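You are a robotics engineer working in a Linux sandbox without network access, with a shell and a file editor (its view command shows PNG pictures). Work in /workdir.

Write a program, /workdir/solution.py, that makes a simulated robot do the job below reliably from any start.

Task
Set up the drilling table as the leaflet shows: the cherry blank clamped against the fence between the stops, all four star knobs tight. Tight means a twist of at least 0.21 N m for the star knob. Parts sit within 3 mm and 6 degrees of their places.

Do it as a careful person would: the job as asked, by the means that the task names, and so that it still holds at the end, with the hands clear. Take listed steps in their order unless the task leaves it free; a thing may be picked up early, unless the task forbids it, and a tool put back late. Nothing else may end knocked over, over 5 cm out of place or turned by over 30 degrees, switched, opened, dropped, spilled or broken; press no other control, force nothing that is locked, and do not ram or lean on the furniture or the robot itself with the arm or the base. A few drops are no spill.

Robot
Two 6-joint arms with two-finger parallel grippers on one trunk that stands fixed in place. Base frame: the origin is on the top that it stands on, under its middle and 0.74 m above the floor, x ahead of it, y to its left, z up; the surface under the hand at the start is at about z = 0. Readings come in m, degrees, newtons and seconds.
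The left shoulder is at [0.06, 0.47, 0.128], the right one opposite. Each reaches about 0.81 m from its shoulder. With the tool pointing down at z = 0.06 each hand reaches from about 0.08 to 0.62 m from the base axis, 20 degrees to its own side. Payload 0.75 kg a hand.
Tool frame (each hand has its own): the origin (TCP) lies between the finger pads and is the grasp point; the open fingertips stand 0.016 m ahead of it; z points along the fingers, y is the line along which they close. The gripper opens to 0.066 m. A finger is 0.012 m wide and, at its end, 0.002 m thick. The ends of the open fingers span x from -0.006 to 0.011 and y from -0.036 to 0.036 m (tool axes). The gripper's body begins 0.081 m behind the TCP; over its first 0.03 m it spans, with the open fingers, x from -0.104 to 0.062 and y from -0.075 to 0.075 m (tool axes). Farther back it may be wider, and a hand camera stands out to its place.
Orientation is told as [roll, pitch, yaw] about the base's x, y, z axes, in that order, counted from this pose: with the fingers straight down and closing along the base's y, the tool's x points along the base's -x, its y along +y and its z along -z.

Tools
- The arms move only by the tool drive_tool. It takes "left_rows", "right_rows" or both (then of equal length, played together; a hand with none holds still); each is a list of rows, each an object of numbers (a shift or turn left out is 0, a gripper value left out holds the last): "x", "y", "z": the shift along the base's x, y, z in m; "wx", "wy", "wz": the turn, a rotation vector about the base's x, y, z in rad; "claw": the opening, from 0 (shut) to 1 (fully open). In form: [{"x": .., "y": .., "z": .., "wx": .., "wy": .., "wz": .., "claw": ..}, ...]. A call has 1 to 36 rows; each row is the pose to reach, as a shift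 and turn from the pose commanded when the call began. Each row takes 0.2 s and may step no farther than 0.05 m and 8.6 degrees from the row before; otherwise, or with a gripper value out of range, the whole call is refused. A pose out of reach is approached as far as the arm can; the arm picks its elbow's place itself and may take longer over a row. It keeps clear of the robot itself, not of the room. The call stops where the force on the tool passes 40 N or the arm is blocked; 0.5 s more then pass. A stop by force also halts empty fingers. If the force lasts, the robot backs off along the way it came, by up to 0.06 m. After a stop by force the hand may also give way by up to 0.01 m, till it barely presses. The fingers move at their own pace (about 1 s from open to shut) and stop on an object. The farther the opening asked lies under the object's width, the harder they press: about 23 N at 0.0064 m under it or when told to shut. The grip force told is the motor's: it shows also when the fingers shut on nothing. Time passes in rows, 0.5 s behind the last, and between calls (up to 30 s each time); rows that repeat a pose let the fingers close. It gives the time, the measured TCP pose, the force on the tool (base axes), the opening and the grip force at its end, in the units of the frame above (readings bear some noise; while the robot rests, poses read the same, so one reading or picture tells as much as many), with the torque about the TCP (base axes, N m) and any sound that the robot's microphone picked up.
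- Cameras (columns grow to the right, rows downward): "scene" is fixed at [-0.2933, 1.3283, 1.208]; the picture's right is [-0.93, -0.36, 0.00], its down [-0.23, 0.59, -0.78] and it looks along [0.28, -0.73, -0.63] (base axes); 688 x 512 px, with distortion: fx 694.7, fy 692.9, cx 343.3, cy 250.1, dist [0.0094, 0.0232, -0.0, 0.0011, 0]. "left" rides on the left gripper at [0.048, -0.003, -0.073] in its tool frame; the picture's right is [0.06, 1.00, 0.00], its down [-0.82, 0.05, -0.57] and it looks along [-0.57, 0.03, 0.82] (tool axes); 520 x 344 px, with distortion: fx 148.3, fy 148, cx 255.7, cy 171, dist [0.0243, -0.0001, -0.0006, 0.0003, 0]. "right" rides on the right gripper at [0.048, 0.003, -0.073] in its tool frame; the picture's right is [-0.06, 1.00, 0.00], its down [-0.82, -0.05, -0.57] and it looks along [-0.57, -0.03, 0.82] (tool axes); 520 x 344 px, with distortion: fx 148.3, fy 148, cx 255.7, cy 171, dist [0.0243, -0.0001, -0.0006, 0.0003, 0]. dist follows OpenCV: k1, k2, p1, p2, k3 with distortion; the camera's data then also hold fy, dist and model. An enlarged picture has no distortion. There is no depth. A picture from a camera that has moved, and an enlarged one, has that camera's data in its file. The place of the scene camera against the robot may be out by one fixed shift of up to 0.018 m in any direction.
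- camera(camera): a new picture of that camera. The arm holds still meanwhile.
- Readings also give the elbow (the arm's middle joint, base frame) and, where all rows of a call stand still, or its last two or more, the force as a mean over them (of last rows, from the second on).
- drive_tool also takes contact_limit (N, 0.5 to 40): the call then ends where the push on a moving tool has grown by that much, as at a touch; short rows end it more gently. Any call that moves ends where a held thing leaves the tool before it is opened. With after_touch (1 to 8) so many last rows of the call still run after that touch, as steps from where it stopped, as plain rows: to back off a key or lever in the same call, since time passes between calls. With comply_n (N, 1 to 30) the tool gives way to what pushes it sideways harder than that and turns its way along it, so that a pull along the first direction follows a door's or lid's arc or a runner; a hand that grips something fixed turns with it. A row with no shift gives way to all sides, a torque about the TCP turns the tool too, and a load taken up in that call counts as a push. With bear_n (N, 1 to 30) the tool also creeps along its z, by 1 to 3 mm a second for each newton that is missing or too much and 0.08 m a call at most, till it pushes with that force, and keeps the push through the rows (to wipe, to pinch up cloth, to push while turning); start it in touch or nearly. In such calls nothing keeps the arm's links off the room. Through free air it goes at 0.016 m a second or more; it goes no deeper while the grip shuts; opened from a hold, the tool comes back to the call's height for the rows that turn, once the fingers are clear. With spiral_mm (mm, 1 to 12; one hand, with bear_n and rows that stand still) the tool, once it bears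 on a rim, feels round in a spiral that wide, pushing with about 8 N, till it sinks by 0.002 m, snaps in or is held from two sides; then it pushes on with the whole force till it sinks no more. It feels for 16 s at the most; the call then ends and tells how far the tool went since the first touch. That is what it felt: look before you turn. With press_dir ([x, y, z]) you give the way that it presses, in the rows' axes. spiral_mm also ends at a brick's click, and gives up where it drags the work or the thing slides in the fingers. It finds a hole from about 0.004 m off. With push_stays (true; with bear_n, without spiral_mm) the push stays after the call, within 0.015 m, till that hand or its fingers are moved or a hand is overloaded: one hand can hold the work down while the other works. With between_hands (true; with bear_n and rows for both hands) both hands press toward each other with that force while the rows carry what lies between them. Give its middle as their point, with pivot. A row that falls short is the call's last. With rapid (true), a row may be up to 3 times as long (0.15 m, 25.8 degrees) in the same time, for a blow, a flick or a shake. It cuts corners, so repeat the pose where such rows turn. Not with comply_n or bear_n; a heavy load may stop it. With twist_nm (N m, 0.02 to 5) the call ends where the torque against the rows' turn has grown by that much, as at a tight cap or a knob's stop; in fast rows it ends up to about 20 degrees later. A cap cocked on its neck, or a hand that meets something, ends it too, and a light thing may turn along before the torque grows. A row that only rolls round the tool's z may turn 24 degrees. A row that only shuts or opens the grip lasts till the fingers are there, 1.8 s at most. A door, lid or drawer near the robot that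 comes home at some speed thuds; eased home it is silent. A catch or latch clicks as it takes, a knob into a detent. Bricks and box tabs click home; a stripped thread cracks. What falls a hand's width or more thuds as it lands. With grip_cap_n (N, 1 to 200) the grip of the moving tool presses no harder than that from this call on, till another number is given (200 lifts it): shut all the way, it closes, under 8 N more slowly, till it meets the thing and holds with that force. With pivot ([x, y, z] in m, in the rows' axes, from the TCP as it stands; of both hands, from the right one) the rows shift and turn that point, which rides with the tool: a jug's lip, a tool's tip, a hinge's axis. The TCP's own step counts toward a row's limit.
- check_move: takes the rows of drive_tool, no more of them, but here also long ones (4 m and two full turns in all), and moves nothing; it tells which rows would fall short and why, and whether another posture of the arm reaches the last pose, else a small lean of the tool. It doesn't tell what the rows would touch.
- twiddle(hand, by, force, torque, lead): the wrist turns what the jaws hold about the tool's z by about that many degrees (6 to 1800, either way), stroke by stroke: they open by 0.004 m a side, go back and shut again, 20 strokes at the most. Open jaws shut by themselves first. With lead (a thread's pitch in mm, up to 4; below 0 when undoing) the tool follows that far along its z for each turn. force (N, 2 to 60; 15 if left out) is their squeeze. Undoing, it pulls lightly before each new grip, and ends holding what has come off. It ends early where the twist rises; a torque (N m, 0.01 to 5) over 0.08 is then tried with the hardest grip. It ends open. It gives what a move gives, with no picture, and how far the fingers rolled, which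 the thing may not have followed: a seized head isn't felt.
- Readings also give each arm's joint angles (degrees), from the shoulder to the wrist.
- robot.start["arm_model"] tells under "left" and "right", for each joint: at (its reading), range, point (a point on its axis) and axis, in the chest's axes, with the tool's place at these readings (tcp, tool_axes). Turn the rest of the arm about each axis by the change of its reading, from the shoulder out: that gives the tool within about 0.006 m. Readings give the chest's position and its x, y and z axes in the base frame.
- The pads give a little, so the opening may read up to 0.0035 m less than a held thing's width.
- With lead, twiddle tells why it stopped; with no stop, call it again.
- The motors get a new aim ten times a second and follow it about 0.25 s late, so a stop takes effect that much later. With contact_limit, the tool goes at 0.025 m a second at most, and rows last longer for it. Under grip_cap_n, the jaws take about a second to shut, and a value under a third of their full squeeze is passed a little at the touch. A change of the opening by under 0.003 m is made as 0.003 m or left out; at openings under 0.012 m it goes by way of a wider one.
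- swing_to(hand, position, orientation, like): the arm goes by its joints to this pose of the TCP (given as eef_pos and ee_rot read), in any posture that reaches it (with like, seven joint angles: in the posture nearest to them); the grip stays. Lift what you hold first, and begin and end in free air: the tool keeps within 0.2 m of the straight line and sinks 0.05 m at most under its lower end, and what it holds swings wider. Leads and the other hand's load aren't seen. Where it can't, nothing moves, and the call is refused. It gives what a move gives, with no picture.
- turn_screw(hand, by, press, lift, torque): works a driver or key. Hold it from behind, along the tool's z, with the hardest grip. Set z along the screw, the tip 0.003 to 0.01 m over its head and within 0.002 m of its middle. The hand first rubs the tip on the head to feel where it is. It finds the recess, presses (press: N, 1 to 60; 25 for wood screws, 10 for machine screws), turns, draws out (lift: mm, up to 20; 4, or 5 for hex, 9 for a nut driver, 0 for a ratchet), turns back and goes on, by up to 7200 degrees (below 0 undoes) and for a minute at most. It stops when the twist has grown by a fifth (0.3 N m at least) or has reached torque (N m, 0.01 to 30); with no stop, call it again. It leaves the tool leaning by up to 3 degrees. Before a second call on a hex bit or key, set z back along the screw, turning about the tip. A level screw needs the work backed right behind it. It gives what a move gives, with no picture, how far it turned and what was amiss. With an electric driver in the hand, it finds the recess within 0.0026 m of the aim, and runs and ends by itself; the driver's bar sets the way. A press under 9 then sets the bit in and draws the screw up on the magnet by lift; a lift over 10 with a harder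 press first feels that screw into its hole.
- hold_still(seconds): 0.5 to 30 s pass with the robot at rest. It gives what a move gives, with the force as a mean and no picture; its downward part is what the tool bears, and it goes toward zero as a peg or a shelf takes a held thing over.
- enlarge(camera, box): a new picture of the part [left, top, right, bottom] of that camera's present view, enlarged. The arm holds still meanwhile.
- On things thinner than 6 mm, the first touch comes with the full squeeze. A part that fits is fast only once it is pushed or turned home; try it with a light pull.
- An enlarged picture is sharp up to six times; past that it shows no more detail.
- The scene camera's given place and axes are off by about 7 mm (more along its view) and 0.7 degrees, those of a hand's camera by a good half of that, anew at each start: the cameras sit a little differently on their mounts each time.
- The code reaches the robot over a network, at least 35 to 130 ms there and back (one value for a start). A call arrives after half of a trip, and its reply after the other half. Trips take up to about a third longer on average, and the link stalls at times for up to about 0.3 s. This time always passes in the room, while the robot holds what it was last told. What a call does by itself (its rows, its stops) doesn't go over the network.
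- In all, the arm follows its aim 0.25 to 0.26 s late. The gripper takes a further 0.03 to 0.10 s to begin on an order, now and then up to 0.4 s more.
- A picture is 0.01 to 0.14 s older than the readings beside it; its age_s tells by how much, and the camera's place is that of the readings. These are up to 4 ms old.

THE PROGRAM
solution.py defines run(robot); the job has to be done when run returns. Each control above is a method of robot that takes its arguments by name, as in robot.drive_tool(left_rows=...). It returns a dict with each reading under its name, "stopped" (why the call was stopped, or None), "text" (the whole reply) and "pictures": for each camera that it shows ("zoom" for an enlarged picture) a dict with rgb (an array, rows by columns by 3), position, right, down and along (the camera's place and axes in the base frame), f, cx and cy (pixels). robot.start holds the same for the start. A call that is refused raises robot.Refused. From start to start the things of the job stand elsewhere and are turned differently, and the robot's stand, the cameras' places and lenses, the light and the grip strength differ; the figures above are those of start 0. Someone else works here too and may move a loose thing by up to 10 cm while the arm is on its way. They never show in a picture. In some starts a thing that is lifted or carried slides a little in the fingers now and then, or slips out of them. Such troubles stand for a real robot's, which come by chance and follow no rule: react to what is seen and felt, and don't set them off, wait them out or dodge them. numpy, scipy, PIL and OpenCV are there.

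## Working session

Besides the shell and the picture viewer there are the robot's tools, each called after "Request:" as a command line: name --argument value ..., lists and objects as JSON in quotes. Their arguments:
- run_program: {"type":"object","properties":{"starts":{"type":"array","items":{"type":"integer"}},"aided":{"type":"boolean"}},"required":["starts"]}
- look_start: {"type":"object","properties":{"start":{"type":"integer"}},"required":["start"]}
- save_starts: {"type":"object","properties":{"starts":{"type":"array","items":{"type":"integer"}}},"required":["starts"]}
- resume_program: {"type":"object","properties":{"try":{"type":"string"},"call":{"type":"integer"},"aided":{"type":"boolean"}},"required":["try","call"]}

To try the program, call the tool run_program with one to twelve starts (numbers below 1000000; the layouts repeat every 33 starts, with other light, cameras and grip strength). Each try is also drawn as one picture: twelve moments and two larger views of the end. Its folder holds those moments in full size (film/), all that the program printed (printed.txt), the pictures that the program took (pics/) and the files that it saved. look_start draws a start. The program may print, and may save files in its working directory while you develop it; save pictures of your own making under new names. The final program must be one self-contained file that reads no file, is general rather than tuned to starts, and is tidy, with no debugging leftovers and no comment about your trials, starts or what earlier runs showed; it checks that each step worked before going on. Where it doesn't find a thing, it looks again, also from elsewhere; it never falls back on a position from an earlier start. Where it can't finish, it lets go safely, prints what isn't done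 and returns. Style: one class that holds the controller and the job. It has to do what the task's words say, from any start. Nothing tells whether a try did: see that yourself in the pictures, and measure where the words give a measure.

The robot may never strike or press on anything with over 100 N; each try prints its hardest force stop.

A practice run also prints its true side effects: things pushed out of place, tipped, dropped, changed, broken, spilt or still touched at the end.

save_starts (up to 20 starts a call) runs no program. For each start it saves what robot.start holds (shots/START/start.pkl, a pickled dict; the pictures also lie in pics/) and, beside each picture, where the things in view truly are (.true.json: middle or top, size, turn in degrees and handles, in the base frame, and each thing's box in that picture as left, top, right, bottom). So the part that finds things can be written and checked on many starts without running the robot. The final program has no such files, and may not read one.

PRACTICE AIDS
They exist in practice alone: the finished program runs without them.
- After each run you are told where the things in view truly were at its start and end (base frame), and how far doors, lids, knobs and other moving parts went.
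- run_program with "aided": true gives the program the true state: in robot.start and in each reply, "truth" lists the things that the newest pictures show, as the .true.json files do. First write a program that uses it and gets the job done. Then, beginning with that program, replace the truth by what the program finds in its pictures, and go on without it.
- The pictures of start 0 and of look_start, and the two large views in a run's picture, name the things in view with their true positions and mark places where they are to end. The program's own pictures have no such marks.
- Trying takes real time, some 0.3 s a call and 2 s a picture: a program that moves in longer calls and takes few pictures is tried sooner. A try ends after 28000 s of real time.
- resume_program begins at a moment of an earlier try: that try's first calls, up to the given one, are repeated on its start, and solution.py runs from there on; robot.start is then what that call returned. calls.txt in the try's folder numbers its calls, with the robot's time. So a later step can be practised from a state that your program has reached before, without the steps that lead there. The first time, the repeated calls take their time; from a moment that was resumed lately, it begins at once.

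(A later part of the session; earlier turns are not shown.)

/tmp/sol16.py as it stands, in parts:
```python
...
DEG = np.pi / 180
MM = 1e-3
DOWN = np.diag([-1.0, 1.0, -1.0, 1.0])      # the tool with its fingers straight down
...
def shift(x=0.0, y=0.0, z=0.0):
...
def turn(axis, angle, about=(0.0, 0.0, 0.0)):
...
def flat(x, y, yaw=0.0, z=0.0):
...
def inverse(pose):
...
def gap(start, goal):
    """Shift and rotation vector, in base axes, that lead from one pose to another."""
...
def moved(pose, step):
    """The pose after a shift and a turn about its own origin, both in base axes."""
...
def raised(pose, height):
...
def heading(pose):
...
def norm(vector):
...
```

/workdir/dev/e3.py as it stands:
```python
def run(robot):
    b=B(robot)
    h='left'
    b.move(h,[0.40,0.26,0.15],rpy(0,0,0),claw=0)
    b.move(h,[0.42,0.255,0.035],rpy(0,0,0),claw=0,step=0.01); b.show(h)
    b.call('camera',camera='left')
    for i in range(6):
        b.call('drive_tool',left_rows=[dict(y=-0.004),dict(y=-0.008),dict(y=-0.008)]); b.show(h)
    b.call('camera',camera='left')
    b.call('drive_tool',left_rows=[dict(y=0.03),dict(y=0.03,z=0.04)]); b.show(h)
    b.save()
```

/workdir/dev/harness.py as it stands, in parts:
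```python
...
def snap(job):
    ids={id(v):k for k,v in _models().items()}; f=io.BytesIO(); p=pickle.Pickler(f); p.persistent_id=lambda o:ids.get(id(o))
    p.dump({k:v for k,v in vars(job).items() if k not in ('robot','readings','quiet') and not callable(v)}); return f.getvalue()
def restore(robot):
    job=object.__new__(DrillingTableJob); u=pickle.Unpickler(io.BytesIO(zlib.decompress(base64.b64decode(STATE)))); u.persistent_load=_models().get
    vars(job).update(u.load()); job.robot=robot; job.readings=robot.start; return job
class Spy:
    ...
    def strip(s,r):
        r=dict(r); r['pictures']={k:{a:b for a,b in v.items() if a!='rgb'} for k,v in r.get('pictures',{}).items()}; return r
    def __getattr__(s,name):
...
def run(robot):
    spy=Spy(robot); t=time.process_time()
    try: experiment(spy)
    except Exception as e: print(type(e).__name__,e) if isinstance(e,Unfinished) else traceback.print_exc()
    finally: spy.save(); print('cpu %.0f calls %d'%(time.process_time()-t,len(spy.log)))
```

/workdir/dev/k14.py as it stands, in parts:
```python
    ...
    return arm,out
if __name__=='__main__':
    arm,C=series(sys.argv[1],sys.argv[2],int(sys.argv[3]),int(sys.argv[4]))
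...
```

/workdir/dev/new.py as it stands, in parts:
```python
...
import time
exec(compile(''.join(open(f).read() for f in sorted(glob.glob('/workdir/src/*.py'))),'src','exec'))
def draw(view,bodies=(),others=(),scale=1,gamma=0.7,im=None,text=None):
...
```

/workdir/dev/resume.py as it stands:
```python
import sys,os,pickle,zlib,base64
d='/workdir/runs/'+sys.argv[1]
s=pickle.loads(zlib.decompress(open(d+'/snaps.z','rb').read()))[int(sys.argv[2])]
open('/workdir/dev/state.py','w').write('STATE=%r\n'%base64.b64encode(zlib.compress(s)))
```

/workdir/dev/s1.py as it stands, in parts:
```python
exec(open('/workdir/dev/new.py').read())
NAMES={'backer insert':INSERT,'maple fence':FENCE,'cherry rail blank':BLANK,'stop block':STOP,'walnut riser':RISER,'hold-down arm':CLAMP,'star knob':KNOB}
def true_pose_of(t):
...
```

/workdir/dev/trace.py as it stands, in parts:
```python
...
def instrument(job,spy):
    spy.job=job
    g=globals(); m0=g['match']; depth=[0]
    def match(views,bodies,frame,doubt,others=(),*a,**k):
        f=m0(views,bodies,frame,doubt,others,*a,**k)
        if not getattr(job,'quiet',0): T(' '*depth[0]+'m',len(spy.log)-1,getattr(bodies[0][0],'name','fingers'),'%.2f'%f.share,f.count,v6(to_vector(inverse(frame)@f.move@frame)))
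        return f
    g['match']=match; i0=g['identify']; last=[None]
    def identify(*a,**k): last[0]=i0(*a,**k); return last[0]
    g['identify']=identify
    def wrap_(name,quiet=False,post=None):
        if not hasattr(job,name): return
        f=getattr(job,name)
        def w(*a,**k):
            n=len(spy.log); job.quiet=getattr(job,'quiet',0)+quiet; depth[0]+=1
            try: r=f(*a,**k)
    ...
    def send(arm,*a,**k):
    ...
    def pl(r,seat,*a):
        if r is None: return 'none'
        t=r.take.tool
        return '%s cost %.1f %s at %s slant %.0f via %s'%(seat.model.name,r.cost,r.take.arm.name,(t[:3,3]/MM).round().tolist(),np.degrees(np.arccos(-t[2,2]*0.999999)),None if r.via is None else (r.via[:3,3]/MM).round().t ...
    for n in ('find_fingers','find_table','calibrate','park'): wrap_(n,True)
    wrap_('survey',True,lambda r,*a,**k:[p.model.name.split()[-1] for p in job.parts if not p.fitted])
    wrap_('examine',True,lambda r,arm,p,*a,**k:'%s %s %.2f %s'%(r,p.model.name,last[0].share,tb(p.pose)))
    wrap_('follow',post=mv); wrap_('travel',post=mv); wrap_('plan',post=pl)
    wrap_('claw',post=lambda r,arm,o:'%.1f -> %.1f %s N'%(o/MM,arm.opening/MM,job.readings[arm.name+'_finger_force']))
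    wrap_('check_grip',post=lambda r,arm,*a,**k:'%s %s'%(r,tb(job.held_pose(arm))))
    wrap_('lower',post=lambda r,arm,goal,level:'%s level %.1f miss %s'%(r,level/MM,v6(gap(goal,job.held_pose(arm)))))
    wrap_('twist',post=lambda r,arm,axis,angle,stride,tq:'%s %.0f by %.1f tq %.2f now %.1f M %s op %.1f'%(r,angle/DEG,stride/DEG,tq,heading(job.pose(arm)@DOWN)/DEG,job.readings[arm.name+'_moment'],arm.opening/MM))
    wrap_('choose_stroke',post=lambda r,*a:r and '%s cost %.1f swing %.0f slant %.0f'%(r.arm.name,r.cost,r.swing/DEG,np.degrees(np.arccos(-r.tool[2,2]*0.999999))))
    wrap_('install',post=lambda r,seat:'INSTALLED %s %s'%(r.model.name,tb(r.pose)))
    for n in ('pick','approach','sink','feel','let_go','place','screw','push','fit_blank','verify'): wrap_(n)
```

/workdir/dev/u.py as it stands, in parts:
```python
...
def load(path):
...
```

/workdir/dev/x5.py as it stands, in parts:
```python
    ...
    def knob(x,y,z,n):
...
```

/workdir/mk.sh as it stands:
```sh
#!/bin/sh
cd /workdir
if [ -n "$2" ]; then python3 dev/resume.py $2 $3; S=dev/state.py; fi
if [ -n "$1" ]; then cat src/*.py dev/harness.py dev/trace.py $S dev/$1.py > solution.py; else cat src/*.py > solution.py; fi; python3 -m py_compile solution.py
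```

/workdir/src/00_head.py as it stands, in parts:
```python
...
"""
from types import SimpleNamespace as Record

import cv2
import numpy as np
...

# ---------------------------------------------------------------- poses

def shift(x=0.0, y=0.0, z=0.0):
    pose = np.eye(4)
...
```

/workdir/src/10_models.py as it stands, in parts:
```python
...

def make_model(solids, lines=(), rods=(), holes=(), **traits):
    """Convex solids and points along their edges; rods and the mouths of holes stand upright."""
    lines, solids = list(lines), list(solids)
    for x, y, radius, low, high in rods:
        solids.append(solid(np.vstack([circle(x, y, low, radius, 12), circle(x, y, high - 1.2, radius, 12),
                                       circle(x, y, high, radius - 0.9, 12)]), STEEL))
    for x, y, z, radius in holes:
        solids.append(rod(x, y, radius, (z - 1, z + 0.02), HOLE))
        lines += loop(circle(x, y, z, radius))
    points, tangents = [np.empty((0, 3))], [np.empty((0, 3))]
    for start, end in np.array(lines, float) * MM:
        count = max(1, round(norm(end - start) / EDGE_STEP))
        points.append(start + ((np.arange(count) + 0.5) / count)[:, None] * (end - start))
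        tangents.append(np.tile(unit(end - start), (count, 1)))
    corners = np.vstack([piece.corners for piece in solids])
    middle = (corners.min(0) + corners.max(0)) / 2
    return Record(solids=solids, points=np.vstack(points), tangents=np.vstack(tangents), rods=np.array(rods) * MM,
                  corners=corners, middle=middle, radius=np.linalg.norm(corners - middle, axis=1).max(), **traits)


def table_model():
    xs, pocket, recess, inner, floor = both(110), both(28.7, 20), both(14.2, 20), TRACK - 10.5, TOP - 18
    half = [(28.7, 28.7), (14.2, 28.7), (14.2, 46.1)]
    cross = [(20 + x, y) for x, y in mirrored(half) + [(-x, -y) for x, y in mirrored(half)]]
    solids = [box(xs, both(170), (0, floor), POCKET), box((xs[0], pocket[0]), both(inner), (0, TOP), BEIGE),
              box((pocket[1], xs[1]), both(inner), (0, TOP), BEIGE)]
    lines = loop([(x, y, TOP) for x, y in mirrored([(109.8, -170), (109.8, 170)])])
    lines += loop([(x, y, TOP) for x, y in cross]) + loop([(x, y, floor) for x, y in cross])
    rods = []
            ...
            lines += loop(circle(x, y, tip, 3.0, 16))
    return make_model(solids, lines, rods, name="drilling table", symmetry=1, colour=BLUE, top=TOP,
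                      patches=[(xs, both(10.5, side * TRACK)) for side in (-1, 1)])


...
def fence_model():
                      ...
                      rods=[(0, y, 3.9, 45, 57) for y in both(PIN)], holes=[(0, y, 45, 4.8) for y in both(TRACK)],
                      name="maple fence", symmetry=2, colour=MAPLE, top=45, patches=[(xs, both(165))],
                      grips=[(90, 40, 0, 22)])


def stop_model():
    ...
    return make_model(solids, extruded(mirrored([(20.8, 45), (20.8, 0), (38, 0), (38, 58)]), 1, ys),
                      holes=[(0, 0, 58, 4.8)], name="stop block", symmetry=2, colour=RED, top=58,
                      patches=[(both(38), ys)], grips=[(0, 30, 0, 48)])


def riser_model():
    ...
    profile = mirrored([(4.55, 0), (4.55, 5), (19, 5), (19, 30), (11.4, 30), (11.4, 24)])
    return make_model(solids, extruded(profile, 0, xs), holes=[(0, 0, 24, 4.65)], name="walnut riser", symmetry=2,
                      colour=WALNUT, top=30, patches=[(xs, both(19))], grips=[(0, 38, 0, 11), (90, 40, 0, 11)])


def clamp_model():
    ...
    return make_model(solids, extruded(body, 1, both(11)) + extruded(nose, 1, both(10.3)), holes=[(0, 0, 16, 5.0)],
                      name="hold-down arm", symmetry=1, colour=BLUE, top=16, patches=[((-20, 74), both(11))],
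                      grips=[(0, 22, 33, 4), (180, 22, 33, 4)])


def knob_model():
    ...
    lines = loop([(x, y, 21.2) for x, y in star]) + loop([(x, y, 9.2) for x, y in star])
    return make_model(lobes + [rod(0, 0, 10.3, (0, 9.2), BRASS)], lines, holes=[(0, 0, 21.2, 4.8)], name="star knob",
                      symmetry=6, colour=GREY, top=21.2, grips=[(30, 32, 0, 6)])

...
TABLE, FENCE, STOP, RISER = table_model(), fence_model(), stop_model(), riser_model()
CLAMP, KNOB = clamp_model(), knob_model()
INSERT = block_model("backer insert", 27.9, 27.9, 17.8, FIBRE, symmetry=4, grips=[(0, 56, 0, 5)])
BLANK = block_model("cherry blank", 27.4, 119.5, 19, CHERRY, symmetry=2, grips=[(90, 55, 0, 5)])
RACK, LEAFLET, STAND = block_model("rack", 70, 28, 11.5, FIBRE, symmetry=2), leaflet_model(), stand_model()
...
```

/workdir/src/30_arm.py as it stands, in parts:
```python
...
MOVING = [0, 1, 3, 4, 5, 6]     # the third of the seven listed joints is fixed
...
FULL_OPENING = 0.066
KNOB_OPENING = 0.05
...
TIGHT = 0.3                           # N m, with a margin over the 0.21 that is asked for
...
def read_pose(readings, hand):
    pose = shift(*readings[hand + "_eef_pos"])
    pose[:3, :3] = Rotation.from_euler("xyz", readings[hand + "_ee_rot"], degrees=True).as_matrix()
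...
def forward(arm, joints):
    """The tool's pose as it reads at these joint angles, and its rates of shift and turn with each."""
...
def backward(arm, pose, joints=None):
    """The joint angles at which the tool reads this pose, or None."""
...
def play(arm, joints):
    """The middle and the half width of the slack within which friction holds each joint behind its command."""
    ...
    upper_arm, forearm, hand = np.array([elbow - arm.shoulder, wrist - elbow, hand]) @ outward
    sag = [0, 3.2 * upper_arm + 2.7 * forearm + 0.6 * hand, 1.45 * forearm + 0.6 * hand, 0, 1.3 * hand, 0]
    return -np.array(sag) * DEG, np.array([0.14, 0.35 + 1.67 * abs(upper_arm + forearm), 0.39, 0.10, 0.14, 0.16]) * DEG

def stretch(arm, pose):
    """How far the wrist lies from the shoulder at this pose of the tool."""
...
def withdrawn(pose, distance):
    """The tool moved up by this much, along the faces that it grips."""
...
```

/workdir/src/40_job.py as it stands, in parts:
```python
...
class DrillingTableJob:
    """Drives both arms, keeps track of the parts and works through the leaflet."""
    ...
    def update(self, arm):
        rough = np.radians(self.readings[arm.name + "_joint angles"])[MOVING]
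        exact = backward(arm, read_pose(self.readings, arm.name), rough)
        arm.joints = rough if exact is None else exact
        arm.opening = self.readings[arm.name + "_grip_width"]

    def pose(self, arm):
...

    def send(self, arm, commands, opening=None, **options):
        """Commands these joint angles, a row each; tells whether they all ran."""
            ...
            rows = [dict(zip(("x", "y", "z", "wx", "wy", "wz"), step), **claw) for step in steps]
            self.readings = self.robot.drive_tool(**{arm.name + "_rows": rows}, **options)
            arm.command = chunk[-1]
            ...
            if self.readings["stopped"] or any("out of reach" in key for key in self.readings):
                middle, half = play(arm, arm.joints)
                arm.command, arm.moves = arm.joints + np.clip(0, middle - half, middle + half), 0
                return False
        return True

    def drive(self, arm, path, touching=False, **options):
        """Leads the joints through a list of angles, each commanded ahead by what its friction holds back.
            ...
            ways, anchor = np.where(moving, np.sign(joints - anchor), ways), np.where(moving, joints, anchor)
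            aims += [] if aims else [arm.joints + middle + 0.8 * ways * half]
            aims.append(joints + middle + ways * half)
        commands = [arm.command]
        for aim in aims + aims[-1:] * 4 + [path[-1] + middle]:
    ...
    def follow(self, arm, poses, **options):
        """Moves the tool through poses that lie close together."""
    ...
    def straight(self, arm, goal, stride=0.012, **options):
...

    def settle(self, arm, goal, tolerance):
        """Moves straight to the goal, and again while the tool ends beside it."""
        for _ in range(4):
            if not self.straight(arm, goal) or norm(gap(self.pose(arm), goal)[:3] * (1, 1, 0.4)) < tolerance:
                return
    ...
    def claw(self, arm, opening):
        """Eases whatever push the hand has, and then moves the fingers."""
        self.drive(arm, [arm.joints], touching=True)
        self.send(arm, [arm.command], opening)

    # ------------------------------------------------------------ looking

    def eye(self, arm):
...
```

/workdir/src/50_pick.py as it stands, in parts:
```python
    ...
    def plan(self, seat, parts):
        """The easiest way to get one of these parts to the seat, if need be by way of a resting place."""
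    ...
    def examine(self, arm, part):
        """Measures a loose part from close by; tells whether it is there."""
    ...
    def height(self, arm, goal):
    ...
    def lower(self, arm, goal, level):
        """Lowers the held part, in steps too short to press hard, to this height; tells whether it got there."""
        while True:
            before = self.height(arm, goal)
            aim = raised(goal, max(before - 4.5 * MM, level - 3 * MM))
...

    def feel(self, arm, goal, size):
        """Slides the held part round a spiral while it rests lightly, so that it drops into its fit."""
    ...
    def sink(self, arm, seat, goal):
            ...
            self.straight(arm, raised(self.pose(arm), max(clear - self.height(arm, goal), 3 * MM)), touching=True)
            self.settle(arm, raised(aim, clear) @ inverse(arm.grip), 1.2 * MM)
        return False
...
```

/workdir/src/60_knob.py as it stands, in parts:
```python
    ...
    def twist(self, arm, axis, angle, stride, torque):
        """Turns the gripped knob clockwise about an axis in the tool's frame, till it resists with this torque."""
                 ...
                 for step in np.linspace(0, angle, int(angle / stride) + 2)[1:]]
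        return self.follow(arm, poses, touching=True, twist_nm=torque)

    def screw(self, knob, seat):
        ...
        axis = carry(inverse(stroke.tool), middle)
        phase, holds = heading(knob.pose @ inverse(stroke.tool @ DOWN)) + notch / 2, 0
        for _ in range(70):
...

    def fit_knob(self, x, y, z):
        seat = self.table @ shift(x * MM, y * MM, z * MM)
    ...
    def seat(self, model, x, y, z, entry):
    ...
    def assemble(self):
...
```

```bash
cd /workdir && cat > dev/ed.py <<'EOF'
def sub(path, old, new, count=1):
    path='/workdir/src/'+path; s=open(path).read()
    assert old in s, (path, old[:60])
    open(path,'w').write(s.replace(old,new,count))
def between(path, a, b, new):
    path='/workdir/src/'+path; s=open(path).read(); i=s.index(a); j=s.index(b,i) if b else len(s)
    open(path,'w').write(s[:i]+new+s[j:])
EOF
cd dev && python3 - <<'EOF'
from ed import *
sub('10_models.py',"holes=(), **traits):","holes=(), mass=0.0, **traits):")
sub('10_models.py',"radius=np.linalg.norm(corners - middle, axis=1).max(), **traits)","radius=np.linalg.norm(corners - middle, axis=1).max(), mass=mass, **traits)")
sub('10_models.py',"grips=[(90, 40, 0, 22)])","grips=[(90, 40, 0, 22)], mass=0.4)")
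sub('10_models.py',"grips=[(90, 55, 0, 5)])","grips=[(90, 55, 0, 5)], mass=0.14)")
between('30_arm.py',"    sag = [0, 3.2","def stretch(",'''    load = (arm.held.model.mass if arm.held else 0) * np.array([0, upper_arm + forearm + hand, forearm + hand, 0, hand, 0])
    sag = np.array([0, 3.2 * upper_arm + 2.7 * forearm + 0.6 * hand, 1.45 * forearm + 0.6 * hand, 0, 1.3 * hand, 0])
    half = np.array([0.14, 0.35 + 1.67 * abs(upper_arm + forearm), 0.39, 0.10, 0.14, 0.16])
    return -(sag + 2.4 * load) * DEG, (half + np.abs(load) * (0, 1.7, 0.7, 0, 0.5, 0)) * DEG


''')
between('40_job.py',"            aims += [] if aims else","        commands = [arm.command]",'''            if not aims:     # a stop by torque takes its axis from the first row, so that one has to be a plain turn
                aims.append(arm.command + (joints - arm.joints) / 2 if "twist_nm" in options
                            else arm.joints + middle + 0.8 * ways * half)
            aims.append(joints + middle + ways * half)
''')
between('40_job.py',"        self.drive(arm, [arm.joints], touching=True)","    # ------------------------------------------------------------ looking",'''        middle, half = play(arm, arm.joints)
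        if np.any(np.abs(arm.command - arm.joints - middle) > 0.5 * half + 0.2 * DEG):
            self.send(arm, [arm.joints + middle])
        self.send(arm, [arm.command], opening)

''')
between('50_pick.py',"        while True:\n            before = self.height","    def feel(",'''        left, stalls = self.height(arm, goal), 0
        while left > level + 0.5 * MM and stalls < (1 if left < level + 2.5 * MM else 2):
            step = 4.5 * MM if level else np.clip(left - 10 * MM, 4.5 * MM, 10 * MM)
            aim = raised(goal, max(left - step, level - 3 * MM))
            if not self.straight(arm, aim @ inverse(arm.grip), step / 2, touching=True):
                return False
            before, left = left, self.height(arm, goal)
            stalls = stalls + 1 if before - left < 1.2 * MM else 0
        return left < level + 2.5 * MM

''')
sub('50_pick.py',"self.settle(arm, raised(aim, clear) @ inverse(arm.grip), 1.2 * MM)","self.settle(arm, raised(aim, clear) @ inverse(arm.grip), 1.2 * MM, touching=clear < seat.entry + 3 * MM)")
sub('40_job.py',"def settle(self, arm, goal, tolerance):","def settle(self, arm, goal, tolerance, **options):")
sub('40_job.py',"if not self.straight(arm, goal) or norm(gap(self.pose(arm), goal)[:3] * (1, 1, 0.4)) < tolerance:","if not self.straight(arm, goal, **options) or norm(gap(self.pose(arm), goal)[:3] * (1, 1, 0.3)) < tolerance:")
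between('60_knob.py',"        phase, holds = heading","    def fit_knob(",'''        phase, seated, tight = heading(knob.pose @ inverse(stroke.tool @ DOWN)) + notch / 2, False, False
        for _ in range(60):
            reach = min(stroke.swing + 10 * DEG, notch / 2 + 10 * DEG if seated else np.inf)
            now, start = heading(self.pose(arm) @ inverse(stroke.tool)), reach - (reach - phase) % notch
            tools = [turn(Z, angle, middle) @ stroke.tool for angle in np.linspace(now, start, int(abs(start - now) / (7.5 * DEG)) + 2)]
            self.follow(arm, tools[1:])
            if norm(gap(self.pose(arm), tools[-1])[:3] * (1, 1, 0.4)) > 1.6 * MM:
                self.settle(arm, tools[-1], 1.4 * MM)
            self.claw(arm, 0.0)
            width = arm.opening
            if not 26 * MM < width < 41 * MM:
                break
            if seated:
                tight = not self.twist(arm, axis, 22 * DEG, 1.2 * DEG, TIGHT) or arm.opening > width + 0.8 * MM
                seated = False
            else:
                seated = not self.twist(arm, axis, start + stroke.swing, 6 * DEG, TIGHT / 2)
            phase, held = heading(self.pose(arm) @ inverse(stroke.tool)), arm.opening > 26 * MM
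            self.claw(arm, KNOB_OPENING)
            if tight or not held:
                break
        self.straight(arm, withdrawn(self.pose(arm), 35 * MM), opening=KNOB_OPENING)
        return self.examine(arm, knob) and tight and held and gap(seat, knob.pose)[2] < 3.5 * MM

''')
EOF
cat > fake.py <<'EOF'
import sys,glob,pickle,os,time,zlib
os.chdir('/tmp')
ns={'__name__':'x'}; exec(compile(''.join(open(f).read() for f in sorted(glob.glob('/workdir/src/*.py'))+['/workdir/dev/harness.py','/workdir/dev/trace.py']),'src','exec'),ns); globals().update({k:v for k,v in ns.items() if k!='__name__'})
NAMES={'maple fence':FENCE,'cherry rail blank':BLANK,'stop block':STOP,'hold-down arm':CLAMP,'backer insert':INSERT,'walnut riser':RISER,'star knob':KNOB}
class Fake:
    class Refused(Exception): pass
    def __init__(s,n):
        s.start=pickle.load(open(f'/workdir/shots/{n}/start.pkl','rb')); s.cmd={h:read_pose(s.start,h) for h in('left','right')}; s.op={'left':.066,'right':.066}; s.t=0; s.turned=0; s.calls=0
    def reply(s,stopped=None):
        r={'stopped':stopped,'pictures':{}}
        for a in s.job.arms:
            h=a.name; q=backward(a,s.cmd[h],a.joints)
            if q is None: q=a.joints
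            q=q-play(a,q)[0]; q=backward(a,s.cmd[h],q) if False else q; p=forward(a,q)[0]
            r[h+'_eef_pos']=p[:3,3]; r[h+'_ee_rot']=Rotation.from_matrix((p@DOWN)[:3,:3]).as_euler('xyz',degrees=True); j=np.zeros(7); j[MOVING]=q/DEG
            r[h+'_joint angles']=j; r[h+'_grip_width']=s.op[h]; r[h+'_force']=r[h+'_moment']=[0,0,0]; r[h+'_finger_force']=0
        return r
    def drive_tool(s,**k):
        h='left' if 'left_rows' in k else 'right'; rows=k[h+'_rows']; assert 1<=len(rows)<=36; prev=c0=s.cmd[h]; s.t+=.2*len(rows)+.5; s.calls+=1
        for row in rows:
            p=moved(c0,np.array([row[a] for a in('x','y','z','wx','wy','wz')])); g=gap(prev,p); assert norm(g[:3])<=.05 and norm(g[3:])<=8.6*DEG,(g,); prev=p
            if 'twist_nm' in k:
                s.turned+=abs(g[5])/DEG
                if s.turned>2218: s.cmd[h]=p; s.turned=0 if k['twist_nm']>.2 else s.turned; return s.reply('torque')
        s.cmd[h]=p
        if 'claw' in row: s.op[h]=row['claw']*.066 or s.width; s.t+=.8*(len(rows)==1)
        return s.reply()
def make(n):
    import json
    f=Fake(n); spy=Spy(f); job=DrillingTableJob(spy); f.job=job; job.parts=[]
    ts={}
    for g in glob.glob(f'/workdir/shots/{n}/pics/*.true.json'):
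        d=json.load(open(g))
        for t in (d if isinstance(d,list) else d['things']): ts[t['name'],tuple(t['centre'])]=t
    for t in ts.values():
        c=t['centre']; yaw=t['yaw']*DEG
        if t['name']=='drilling table': job.table=flat(c[0],c[1],yaw+np.pi/2)
        elif t['name'] in NAMES:
            m=NAMES[t['name']]; yaw+=np.pi/2*(m in(FENCE,BLANK))
            job.parts.append(Record(model=m,pose=flat(c[0],c[1],yaw)@shift(*-m.middle*(1,1,0)),fitted=False))
        elif 'leaflet' in t['name']: job.leaflet=[(LEAFLET,flat(c[0],c[1],yaw+np.pi/2)@shift(-.0965))]
    job.picture=lambda arm:None; job.views_of=lambda *a:[None]; job.sight_table=lambda *a:True; job.survey=lambda *a,**k:None
    ns['match']=lambda *a,**k:Record(move=np.eye(4),share=.9,count=100,doubt=np.eye(6))
    ns['identify']=lambda v,m,p,*a:Record(pose=p,share=.9)
    p0=job.pick
    def pick(plan): f.width=plan.take.grip.width; return p0(plan)
    job.pick=pick; s0=job.screw
    def screw(knob,seat): f.width=.032; knob.pose=shift(*seat[:3,3]-knob.pose[:3,3])@knob.pose; return s0(knob,seat)
    job.screw=screw
    instrument(job,spy); spy.job=None; return f,job
if __name__=='__main__':
    for n in map(int,sys.argv[1:]):
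        f,job=make(n); t=time.process_time(); n0=len(job.parts)
        try: job.assemble(); r='ok'
        except Unfinished as e: r=e
        print(n,n0,r,'calls',f.calls,'time %.0f cpu %.0f'%(f.t,time.process_time()-t))
EOF
python3 - <<'EOF'
import re
s=open('/workdir/dev/fake.py').read()
s=s.replace("""        s.cmd[h]=p
        if 'claw'""","""        s.cmd[h]=p
        if 'claw'""")
open('/workdir/dev/fake.py','w').write(s)
EOF
head -c 600 ../shots/1/pics/000_scene.true.json; python3 fake.py 1; grep -a "plan\|choose\|INSTALLED\|push\|screw" /tmp/trace.txt | cut -c1-150
```

```text
{"time_s": 0.0, "things": [{"name": "drilling table", "centre": [0.395, 0.06, 0.044], "size": [0.34, 0.22, 0.088], "yaw": -90.0, "tilt": 0, "foot_top_z": [0.0, 0.088], "box": [235, 194, 416, 335]}, {"name": "backer insert", "centre": [0.471, 0.479, 0.009], "size": [0.056, 0.056, 0.018], "yaw": -173.0, "tilt": 0, "foot_top_z": [0.0, 0.018], "box": [135, 359, 181, 399]}, {"name": "maple fence", "centre": [0.219, 0.014, 0.029], "size": [0.33, 0.04, 0.057], "yaw": 87.0, "tilt": 0, "foot_top_z": [0.0, 0.057], "box": [372, 221, 466, 336]}, {"name": "cherry rail blank", "centre": [0.392, 0.282, 0.01]Traceback (most recent call last):
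  File "/workdir/dev/fake.py", line 53, in <module>
    f,job=make(n); t=time.process_time(); n0=len(job.parts)
          ~~~~^^^
  File "/workdir/dev/fake.py", line 39, in make
    m=NAMES[t['name']]; yaw+=np.pi/2*(m in(FENCE,BLANK))
                                      ^^^^^^^^^^^^^^^^^
ValueError: The truth value of an array with more than one element is ambiguous. Use a.any() or a.all()
```

```bash
cd /workdir/dev && python3 - <<'EOF'
from ed import *
sub('00_head.py',"from types import SimpleNamespace as Record\n\n","")
sub('00_head.py',"\n\n# ---------------------------------------------------------------- poses",'''

class Record:
    """A bundle of named values."""

    def __init__(self, **values):
        vars(self).update(values)


# ---------------------------------------------------------------- poses''')
EOF
sed -i "s/ids={id(v):k for k,v in _models().items()}; f=io.BytesIO()/ids={id(v):k for k,v in dict(_models(),Record=Record).items()}; f=io.BytesIO()/; s/u.persistent_load=_models().get/u.persistent_load=dict(_models(),Record=Record).get/" harness.py
python3 fake.py 1; grep -a "plan\|choose\|INSTALLED\|push\|screw" /tmp/trace.txt | cut -c1-150
```

```text
 plan 1-0 backer insert cost 0.8 left at [474.0, 479.0, 21.0] slant 0 via None
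install 1-16 INSTALLED backer insert 20.0 0.0 11.5 0.0 0.0 0.0
 plan 17-16 maple fence cost 4.9 left at [219.0, 12.0, 38.0] slant 12 via None
install 17-35 INSTALLED maple fence 69.9 0.0 29.3 0.0 -0.0 180.0
 plan 36-35 star knob cost 5.3 right at [244.0, -255.0, 22.0] slant 18 via None
install 36-49 INSTALLED star knob 70.0 -70.0 79.0 0.0 0.0 15.0
 choose_stroke 50-49 right cost 8.7 swing 60 slant 36
screw 50-136 True
 plan 137-136 star knob cost 12.8 right at [330.0, -272.0, 21.0] slant 48 via None
install 137-150 INSTALLED star knob 70.0 70.0 79.0 -0.0 0.0 30.0
 choose_stroke 151-150 left cost 2.6 swing 120 slant 0Traceback (most recent call last):
  File "/workdir/dev/fake.py", line 54, in <module>
    try: job.assemble(); r='ok'
         ~~~~~~~~~~~~^^
  File "src", line 1489, in assemble
  File "src", line 1411, in fit_knob
  File "src", line 1411, in <genexpr>
  File "src", line 1551, in w
  File "/workdir/dev/fake.py", line 48, in screw
    def screw(knob,seat): f.width=.032; knob.pose=shift(*seat[:3,3]-knob.pose[:3,3])@knob.pose; return s0(knob,seat)
                                                                                                       ~~^^^^^^^^^^^
  File "src", line 1390, in screw
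  File "src", line 1551, in w
  File "src", line 956, in claw
  File "src", line 1558, in send
  File "src", line 864, in send
  File "src", line 1520, in g
  File "/workdir/dev/fake.py", line 21, in drive_tool
    p=moved(c0,np.array([row[a] for a in('x','y','z','wx','wy','wz')])); g=gap(prev,p); assert norm(g[:3])<=.05 and norm(g[3:])<=8.6*DEG,(g,); prev=p
                                                                                               ^^^^^^^^^^^^^^^^^^^^^^^^^^^^^^^^^^^^^^^^^
AssertionError: (array([-4.44974178e-05,  7.80164991e-05, -5.58691951e-06, -5.76850107e-02,
        5.03204108e-02,  2.19778280e+00]),)
```

```bash
cd /workdir/dev && python3 - <<'EOF'
from ed import *
between('40_job.py',"    def send(","            self.readings = self.robot.drive_tool",'''    def send(self, arm, aims, opening=None, **options):
        """Commands these joint angles, each in as few rows as may be; tells whether they all ran."""
        commands = [arm.command]
        for aim in aims:
            step = gap(forward(arm, commands[-1])[0], forward(arm, aim)[0])
            count = int(max(norm(step[:3]) / 0.035, norm(step[3:]) / (8 * DEG))) + 1
            commands += list(np.linspace(commands[-1], aim, count + 1)[1:])
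        claw = {} if opening is None else {"claw": float(np.clip(opening / FULL_OPENING, 0, 1))}
        for first in range(1, len(commands), 36):
            start, chunk = forward(arm, arm.command)[0], commands[first:first + 36]
            steps = [gap(start, forward(arm, command)[0]).tolist() for command in chunk]
            rows = [dict(zip(("x", "y", "z", "wx", "wy", "wz"), step), **claw) for step in steps]
''')
between('40_job.py',"        commands = [arm.command]\n        for aim in aims + aims","            return False\n        if not touching",'''        if not self.send(arm, aims + aims[-1:] * 4 + [path[-1] + middle], **options):
''')
s=open('fake.py').read()
s=s.replace("h=a.name; q=backward(a,s.cmd[h],a.joints)","h=a.name; q=backward(a,s.cmd[h],s.q.get(h,a.joints))").replace("s.calls=0","s.calls=0; s.q={}")
s=s.replace("; prev=p\n","; prev=p\n            a=s.job.arms[h=='right']; q=backward(a,p,s.q.get(h,a.joints)); s.q[h]=s.q.get(h,a.joints) if q is None else q\n")
open('fake.py','w').write(s)
EOF
python3 fake.py 1; grep -a "plan\|choose\|INSTALLED\|push\|screw" /tmp/trace.txt | cut -c1-150
```

```text
1 13 ok calls 548 time 1696 cpu 25
 plan 1-0 backer insert cost 0.8 left at [474.0, 479.0, 21.0] slant 0 via None
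install 1-16 INSTALLED backer insert 20.0 0.0 11.5 0.0 0.0 0.0
 plan 17-16 maple fence cost 4.9 left at [219.0, 12.0, 38.0] slant 12 via None
install 17-35 INSTALLED maple fence 69.9 0.0 29.3 0.0 -0.0 180.0
 plan 36-35 star knob cost 5.3 right at [244.0, -255.0, 22.0] slant 18 via None
install 36-49 INSTALLED star knob 70.0 -70.0 79.0 0.0 0.0 15.0
 choose_stroke 50-49 right cost 8.7 swing 60 slant 36
screw 50-136 True
 plan 137-136 star knob cost 12.8 right at [330.0, -272.0, 21.0] slant 48 via None
install 137-150 INSTALLED star knob 70.0 70.0 79.0 -0.0 0.0 30.0
 choose_stroke 151-150 left cost 2.6 swing 120 slant 0
screw 151-220 True
 plan 221-220 stop block cost 11.4 left at [60.0, 264.0, 64.0] slant 0 via [230.0, 60.0, 0.0]
 plan 232-231 stop block cost 5.9 right at [230.0, 60.0, 64.0] slant 12 via None
install 221-250 INSTALLED stop block 69.9 -135.5 27.0 -0.0 0.0 -0.0
 plan 251-250 stop block cost 1.9 left at [354.0, 539.0, 64.0] slant 0 via None
install 251-269 INSTALLED stop block 69.9 135.5 27.0 0.0 0.0 -0.0
  plan 270-269 cherry blank cost 2.0 left at [395.0, 282.0, 21.0] slant 0 via None
 install 270-280 INSTALLED cherry blank -4.5 0.0 29.5 0.0 -0.0 180.0
 push 281-294 ..
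 plan 295-294 walnut riser cost 1.5 right at [480.0, -191.0, 27.0] slant 0 via None
install 295-314 INSTALLED walnut riser -45.0 -70.0 22.0 -0.0 0.0 0.0
 plan 315-314 walnut riser cost 10.6 right at [172.0, -267.0, 24.0] slant 36 via None
install 315-333 INSTALLED walnut riser -45.0 70.0 21.9 0.0 0.0 180.0
 plan 334-333 hold-down arm cost 3.5 right at [379.0, -373.0, 20.0] slant 0 via None
install 334-351 INSTALLED hold-down arm -45.0 -70.0 46.0 -0.0 0.0 -0.0
 plan 352-351 hold-down arm cost 7.2 right at [574.0, -237.0, 20.0] slant 6 via [230.0, 87.0, 0.0]
 plan 364-363 hold-down arm cost 0.6 left at [230.0, 51.0, 19.0] slant 0 via None
install 352-381 INSTALLED hold-down arm -45.0 70.0 46.0 0.0 0.0 0.0
 plan 382-381 star knob cost 1.1 right at [274.0, -410.0, 22.0] slant 0 via None
install 382-395 INSTALLED star knob -45.0 -70.0 69.0 0.0 0.0 30.0
 choose_stroke 396-395 right cost 3.0 swing 120 slant 0
screw 396-464 True
 plan 465-464 star knob cost 8.7 right at [246.0, -324.0, 22.0] slant 36 via None
install 465-477 INSTALLED star knob -45.0 70.0 69.0 -0.0 0.0 30.0
 choose_stroke 478-477 left cost 2.5 swing 120 slant 0
screw 478-547 True
```

```bash
cd /workdir && ./mk.sh x8
```

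```text
(no output)
```

Request:
run_program --starts '[0,1,3,5,7,12]' --aided true

```text
start 0: the program ran to its end; ended at 2059 s after 944 calls; force stops 1, the hardest at 40 N; side effects: none; picture: runs/025_start0/film.png
truly, at the start (base frame, m): drilling table middle [0.395, 0.06, 0.044], turned -90.0 degrees; backer insert middle [0.453, 0.463, 0.009], turned -73.0 degrees; maple fence middle [0.224, 0.021, 0.029], turned -87.0 degrees; cherry rail blank middle [0.338, 0.324, 0.01], turned -5.0 degrees; stop block middle [0.535, 0.332, 0.029], turned 1.0 degrees; walnut riser middle [0.413, -0.427, 0.015], turned -55.0 degrees; hold-down arm middle [0.067, -0.151, 0.008], turned 15.0 degrees; stop block middle [0.276, 0.416, 0.029], turned 102.0 degrees; walnut riser middle [0.121, -0.045, 0.015], turned 125.0 degrees; hold-down arm middle [0.134, -0.254, 0.008], turned -128.0 degrees; star knob middle [0.22, -0.263, 0.011], turned -108.0 degrees; star knob middle [0.202, -0.335, 0.011], turned -85.0 degrees; star knob middle [0.288, -0.281, 0.011], turned -71.0 degrees; star knob middle [0.346, -0.376, 0.011], turned -5.0 degrees; drilling table leaflet middle [0.67, -0.041, 0.133], turned -87.0 degrees
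truly, at the end (base frame, m): drilling table middle [0.393, 0.062, 0.044], turned -89.0 degrees; backer insert middle [0.412, 0.063, 0.021], turned -89.0 degrees; maple fence middle [0.462, 0.064, 0.059], turned -89.0 degrees; cherry rail blank middle [0.415, 0.061, 0.04], turned -89.0 degrees; stop block middle [0.461, 0.199, 0.06], turned 91.0 degrees; walnut riser middle [0.347, 0.132, 0.04], turned 91.0 degrees; hold-down arm middle [-0.063, -0.102, 0.008], turned 169.0 degrees; stop block middle [0.464, -0.072, 0.06], turned -88.0 degrees; walnut riser middle [0.349, -0.008, 0.04], turned 91.0 degrees; hold-down arm middle [0.376, -0.008, 0.057], turned -89.0 degrees; star knob middle [0.22, -0.263, 0.011], turned -108.0 degrees; star knob middle [0.202, -0.335, 0.011], turned -85.0 degrees; star knob middle [0.464, -0.007, 0.085], turned -17.0 degrees
Unfinished the hold-down arm is not in its place
cpu 88 calls 945

start 1: the program ran to its end; ended at 2323 s after 976 calls; force stops 0; side effects: none; picture: runs/025_start1/film.png
truly, at the start (base frame, m): drilling table middle [0.395, 0.06, 0.044], turned -90.0 degrees; backer insert middle [0.471, 0.479, 0.009], turned -173.0 degrees; maple fence middle [0.219, 0.014, 0.029], turned 87.0 degrees; cherry rail blank middle [0.392, 0.282, 0.01], turned -5.0 degrees; stop block middle [0.058, 0.266, 0.029], turned -43.0 degrees; walnut riser middle [0.166, -0.265, 0.015], turned 69.0 degrees; hold-down arm middle [0.382, -0.373, 0.008], turned 173.0 degrees; stop block middle [0.355, 0.536, 0.029], turned 101.0 degrees; walnut riser middle [0.477, -0.192, 0.015], turned -73.0 degrees; hold-down arm middle [0.578, -0.235, 0.008], turned -154.0 degrees; star knob middle [0.244, -0.255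, 0.011], turned -60.0 degrees; star knob middle [0.271, -0.41, 0.011], turned 87.0 degrees; star knob middle [0.328, -0.268, 0.011], turned -150.0 degrees; star knob middle [0.247, -0.321, 0.011], turned -19.0 degrees; drilling table leaflet middle [0.686, 0.14, 0.133], turned -95.0 degrees
truly, at the end (base frame, m): drilling table middle [0.395, 0.061, 0.044], turned -90.0 degrees; backer insert middle [0.415, 0.061, 0.021], turned 180.0 degrees; maple fence middle [0.464, 0.06, 0.059], turned 90.0 degrees; cherry rail blank middle [0.417, 0.06, 0.04], turned -90.0 degrees; stop block middle [0.464, 0.196, 0.06], turned 90.0 degrees; walnut riser middle [0.351, -0.008, 0.04], turned 90.0 degrees; hold-down arm middle [0.378, -0.008, 0.057], turned -90.0 degrees; stop block middle [0.464, -0.076, 0.06], turned -90.0 degrees; walnut riser middle [0.35, 0.131, 0.04], turned -90.0 degrees; hold-down arm middle [0.376, 0.132, 0.057], turned -90.0 degrees; star knob middle [0.35, -0.009, 0.076], turned -45.0 degrees; star knob middle [0.465, -0.009, 0.085], turned 79.0 degrees; star knob middle [0.35, 0.131, 0.076], turned -70.0 degrees
cpu 85 calls 977

start 3: the program ran to its end; ended at 2112 s after 808 calls; force stops 0; side effects: none; picture: runs/025_start3/film.png
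truly, at the start (base frame, m): drilling table middle [0.395, 0.06, 0.044], turned -90.0 degrees; backer insert middle [0.418, 0.485, 0.009], turned -37.0 degrees; maple fence middle [0.212, 0.09, 0.029], turned -87.0 degrees; cherry rail blank middle [0.4, 0.333, 0.01], turned -172.0 degrees; stop block middle [0.212, 0.376, 0.029], turned -165.0 degrees; walnut riser middle [0.481, -0.188, 0.015], turned 174.0 degrees; hold-down arm middle [0.14, -0.159, 0.008], turned 9.0 degrees; stop block middle [0.308, 0.46, 0.029], turned 109.0 degrees; walnut riser middle [0.364, -0.205, 0.017], turned -8.0 degrees; hold-down arm middle [0.386, -0.409, 0.008], turned 11.0 degrees; star knob middle [0.119, -0.253, 0.011], turned 175.0 degrees; star knob middle [0.244, -0.367, 0.011], turned -86.0 degrees; star knob middle [0.389, -0.31, 0.011], turned -42.0 degrees; star knob middle [0.311, -0.282, 0.011], turned -5.0 degrees; drilling table leaflet middle [0.648, 0.001, 0.133], turned -86.0 degrees
truly, at the end (base frame, m): drilling table middle [0.394, 0.06, 0.044], turned -90.0 degrees; backer insert middle [0.414, 0.06, 0.021], turned 0.0 degrees; maple fence middle [0.464, 0.059, 0.059], turned 90.0 degrees; cherry rail blank middle [0.4, 0.333, 0.01], turned -172.0 degrees; stop block middle [0.212, 0.376, 0.029], turned -165.0 degrees; walnut riser middle [0.481, -0.188, 0.015], turned 174.0 degrees; hold-down arm middle [0.14, -0.159, 0.008], turned 9.0 degrees; stop block middle [0.464, -0.077, 0.06], turned -89.0 degrees; walnut riser middle [0.364, -0.205, 0.017], turned -8.0 degrees; hold-down arm middle [0.386, -0.409, 0.008], turned 11.0 degrees; star knob middle [0.464, -0.011, 0.085], turned 86.0 degrees; star knob middle [0.244, -0.367, 0.011], turned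 -86.0 degrees; star knob middle [0.464, 0.129, 0.085], turned -134.0 degrees; star knob middle [0.311, -0.282, 0.011], turned -5.0 degrees
Unfinished the stop block is not in its place
cpu 217 calls 809

start 5: the program ran to its end; ended at 2266 s after 991 calls; force stops 0; side effects: none; picture: runs/025_start5/film.png
truly, at the start (base frame, m): drilling table middle [0.395, 0.06, 0.044], turned -90.0 degrees; backer insert middle [0.677, 0.281, 0.009], turned -153.0 degrees; maple fence middle [0.191, 0.065, 0.029], turned 102.0 degrees; cherry rail blank middle [0.281, 0.301, 0.01], turned 3.0 degrees; stop block middle [0.371, 0.476, 0.029], turned -125.0 degrees; walnut riser middle [0.321, -0.3, 0.015], turned -151.0 degrees; hold-down arm middle [0.438, -0.176, 0.008], turned -96.0 degrees; stop block middle [0.221, 0.404, 0.029], turned 149.0 degrees; walnut riser middle [0.188, -0.181, 0.015], turned 137.0 degrees; hold-down arm middle [0.423, -0.312, 0.008], turned -55.0 degrees; star knob middle [0.23, -0.256, 0.011], turned -86.0 degrees; star knob middle [0.174, -0.31, 0.011], turned 174.0 degrees; star knob middle [0.372, -0.231, 0.011], turned -61.0 degrees; star knob middle [0.339, -0.379, 0.011], turned -4.0 degrees; drilling table leaflet middle [0.681, -0.025, 0.133], turned -80.0 degrees
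truly, at the end (base frame, m): drilling table middle [0.394, 0.061, 0.044], turned -90.0 degrees; backer insert middle [0.414, 0.06, 0.021], turned -90.0 degrees; maple fence middle [0.465, 0.06, 0.059], turned 90.0 degrees; cherry rail blank middle [0.416, 0.059, 0.04], turned -90.0 degrees; stop block middle [0.465, -0.076, 0.06], turned 90.0 degrees; walnut riser middle [0.349, -0.01, 0.04], turned -90.0 degrees; hold-down arm middle [0.377, 0.13, 0.057], turned -90.0 degrees; stop block middle [0.464, 0.196, 0.06], turned 90.0 degrees; walnut riser middle [0.349, 0.13, 0.04], turned -90.0 degrees; hold-down arm middle [0.375, -0.01, 0.057], turned -91.0 degrees; star knob middle [0.464, 0.131, 0.085], turned 180.0 degrees; star knob middle [0.349, -0.009, 0.076], turned 118.0 degrees; star knob middle [0.349, 0.131, 0.076], turned -122.0 degrees; star knob middle [0.464, -0.009, 0.085], turned -28.0 degrees
cpu 89 calls 992

start 7: the program ran to its end; ended at 1879 s after 721 calls; force stops 0; side effects: none; picture: runs/025_start7/film.png
truly, at the start (base frame, m): drilling table middle [0.345, -0.04, 0.044], turned -90.0 degrees; backer insert middle [0.443, 0.309, 0.009], turned -105.0 degrees; maple fence middle [0.188, -0.012, 0.029], turned -94.0 degrees; cherry rail blank middle [0.255, 0.227, 0.01], turned 13.0 degrees; stop block middle [0.104, 0.028, 0.029], turned 39.0 degrees; walnut riser middle [0.047, -0.09, 0.015], turned 20.0 degrees; hold-down arm middle [0.358, -0.279, 0.008], turned -86.0 degrees; stop block middle [0.273, 0.409, 0.029], turned 64.0 degrees; walnut riser middle [0.453, -0.474, 0.015], turned 101.0 degrees; hold-down arm middle [0.372, -0.38, 0.008], turned -142.0 degrees; star knob middle [0.057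, -0.319, 0.011], turned -126.0 degrees; star knob middle [0.178, -0.409, 0.011], turned -41.0 degrees; star knob middle [0.288, -0.377, 0.011], turned -35.0 degrees; star knob middle [0.171, -0.331, 0.011], turned -17.0 degrees; drilling table leaflet middle [0.615, -0.049, 0.133], turned -95.0 degrees
truly, at the end (base frame, m): drilling table middle [0.343, -0.038, 0.044], turned -89.0 degrees; backer insert middle [0.362, -0.038, 0.021], turned -89.0 degrees; maple fence middle [0.413, -0.037, 0.059], turned -89.0 degrees; cherry rail blank middle [0.255, 0.227, 0.01], turned 13.0 degrees; stop block middle [0.415, -0.173, 0.06], turned 91.0 degrees; walnut riser middle [0.047, -0.09, 0.015], turned 20.0 degrees; hold-down arm middle [0.358, -0.279, 0.008], turned -86.0 degrees; stop block middle [0.273, 0.409, 0.029], turned 64.0 degrees; walnut riser middle [0.453, -0.474, 0.015], turned 101.0 degrees; hold-down arm middle [0.372, -0.38, 0.008], turned -142.0 degrees; star knob middle [0.414, -0.108, 0.085], turned 125.0 degrees; star knob middle [0.178, -0.409, 0.011], turned -41.0 degrees; star knob middle [0.412, 0.032, 0.085], turned -2.0 degrees; star knob middle [0.171, -0.331, 0.011], turned -17.0 degrees; drilling table leaflet middle [0.615, -0.049, 0.133], turned -95.0 degrees
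Unfinished the stop block is not in its place
cpu 185 calls 722

start 12: the program ran to its end; ended at 1900 s after 802 calls; force stops 0; side effects: none; picture: runs/025_start12/film.png
truly, at the start (base frame, m): drilling table middle [0.395, 0.06, 0.044], turned -90.0 degrees; backer insert middle [0.238, 0.422, 0.009], turned 131.0 degrees; maple fence middle [0.226, 0.073, 0.029], turned -92.0 degrees; cherry rail blank middle [0.307, 0.29, 0.01], turned 0.0 degrees; stop block middle [0.413, 0.444, 0.029], turned 114.0 degrees; walnut riser middle [0.124, -0.081, 0.015], turned 102.0 degrees; hold-down arm middle [0.612, -0.288, 0.008], turned 71.0 degrees; stop block middle [0.478, 0.338, 0.029], turned 143.0 degrees; walnut riser middle [0.12, -0.197, 0.015], turned 109.0 degrees; hold-down arm middle [0.465, -0.23, 0.008], turned 84.0 degrees; star knob middle [0.227, -0.291, 0.011], turned 180.0 degrees; star knob middle [0.242, -0.393, 0.011], turned 29.0 degrees; star knob middle [0.37, -0.234, 0.011], turned -66.0 degrees; star knob middle [0.422, -0.383, 0.011], turned -34.0 degrees; drilling table leaflet middle [0.667, -0.008, 0.133], turned -90.0 degrees
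truly, at the end (base frame, m): drilling table middle [0.394, 0.061, 0.044], turned -90.0 degrees; backer insert middle [0.414, 0.061, 0.021], turned -180.0 degrees; maple fence middle [0.465, 0.061, 0.059], turned -89.0 degrees; cherry rail blank middle [0.307, 0.29, 0.01], turned 0.0 degrees; stop block middle [0.466, -0.074, 0.06], turned -90.0 degrees; walnut riser middle [0.124, -0.081, 0.015], turned 102.0 degrees; hold-down arm middle [0.614, -0.29, 0.008], turned 73.0 degrees; stop block middle [0.55, -0.272, 0.015], turned -16.0 degrees; walnut riser middle [0.12, -0.197, 0.015], turned 109.0 degrees; hold-down arm middle [0.465, -0.23, 0.008], turned 84.0 degrees; star knob middle [0.227, -0.291, 0.011], turned 180.0 degrees; star knob middle [0.242, -0.393, 0.011], turned 29.0 degrees; star knob middle [0.463, 0.132, 0.085], turned 177.0 degrees; star knob middle [0.464, -0.008, 0.085], turned -57.0 degrees
Unfinished the stop block is not in its place
cpu 142 calls 803
```

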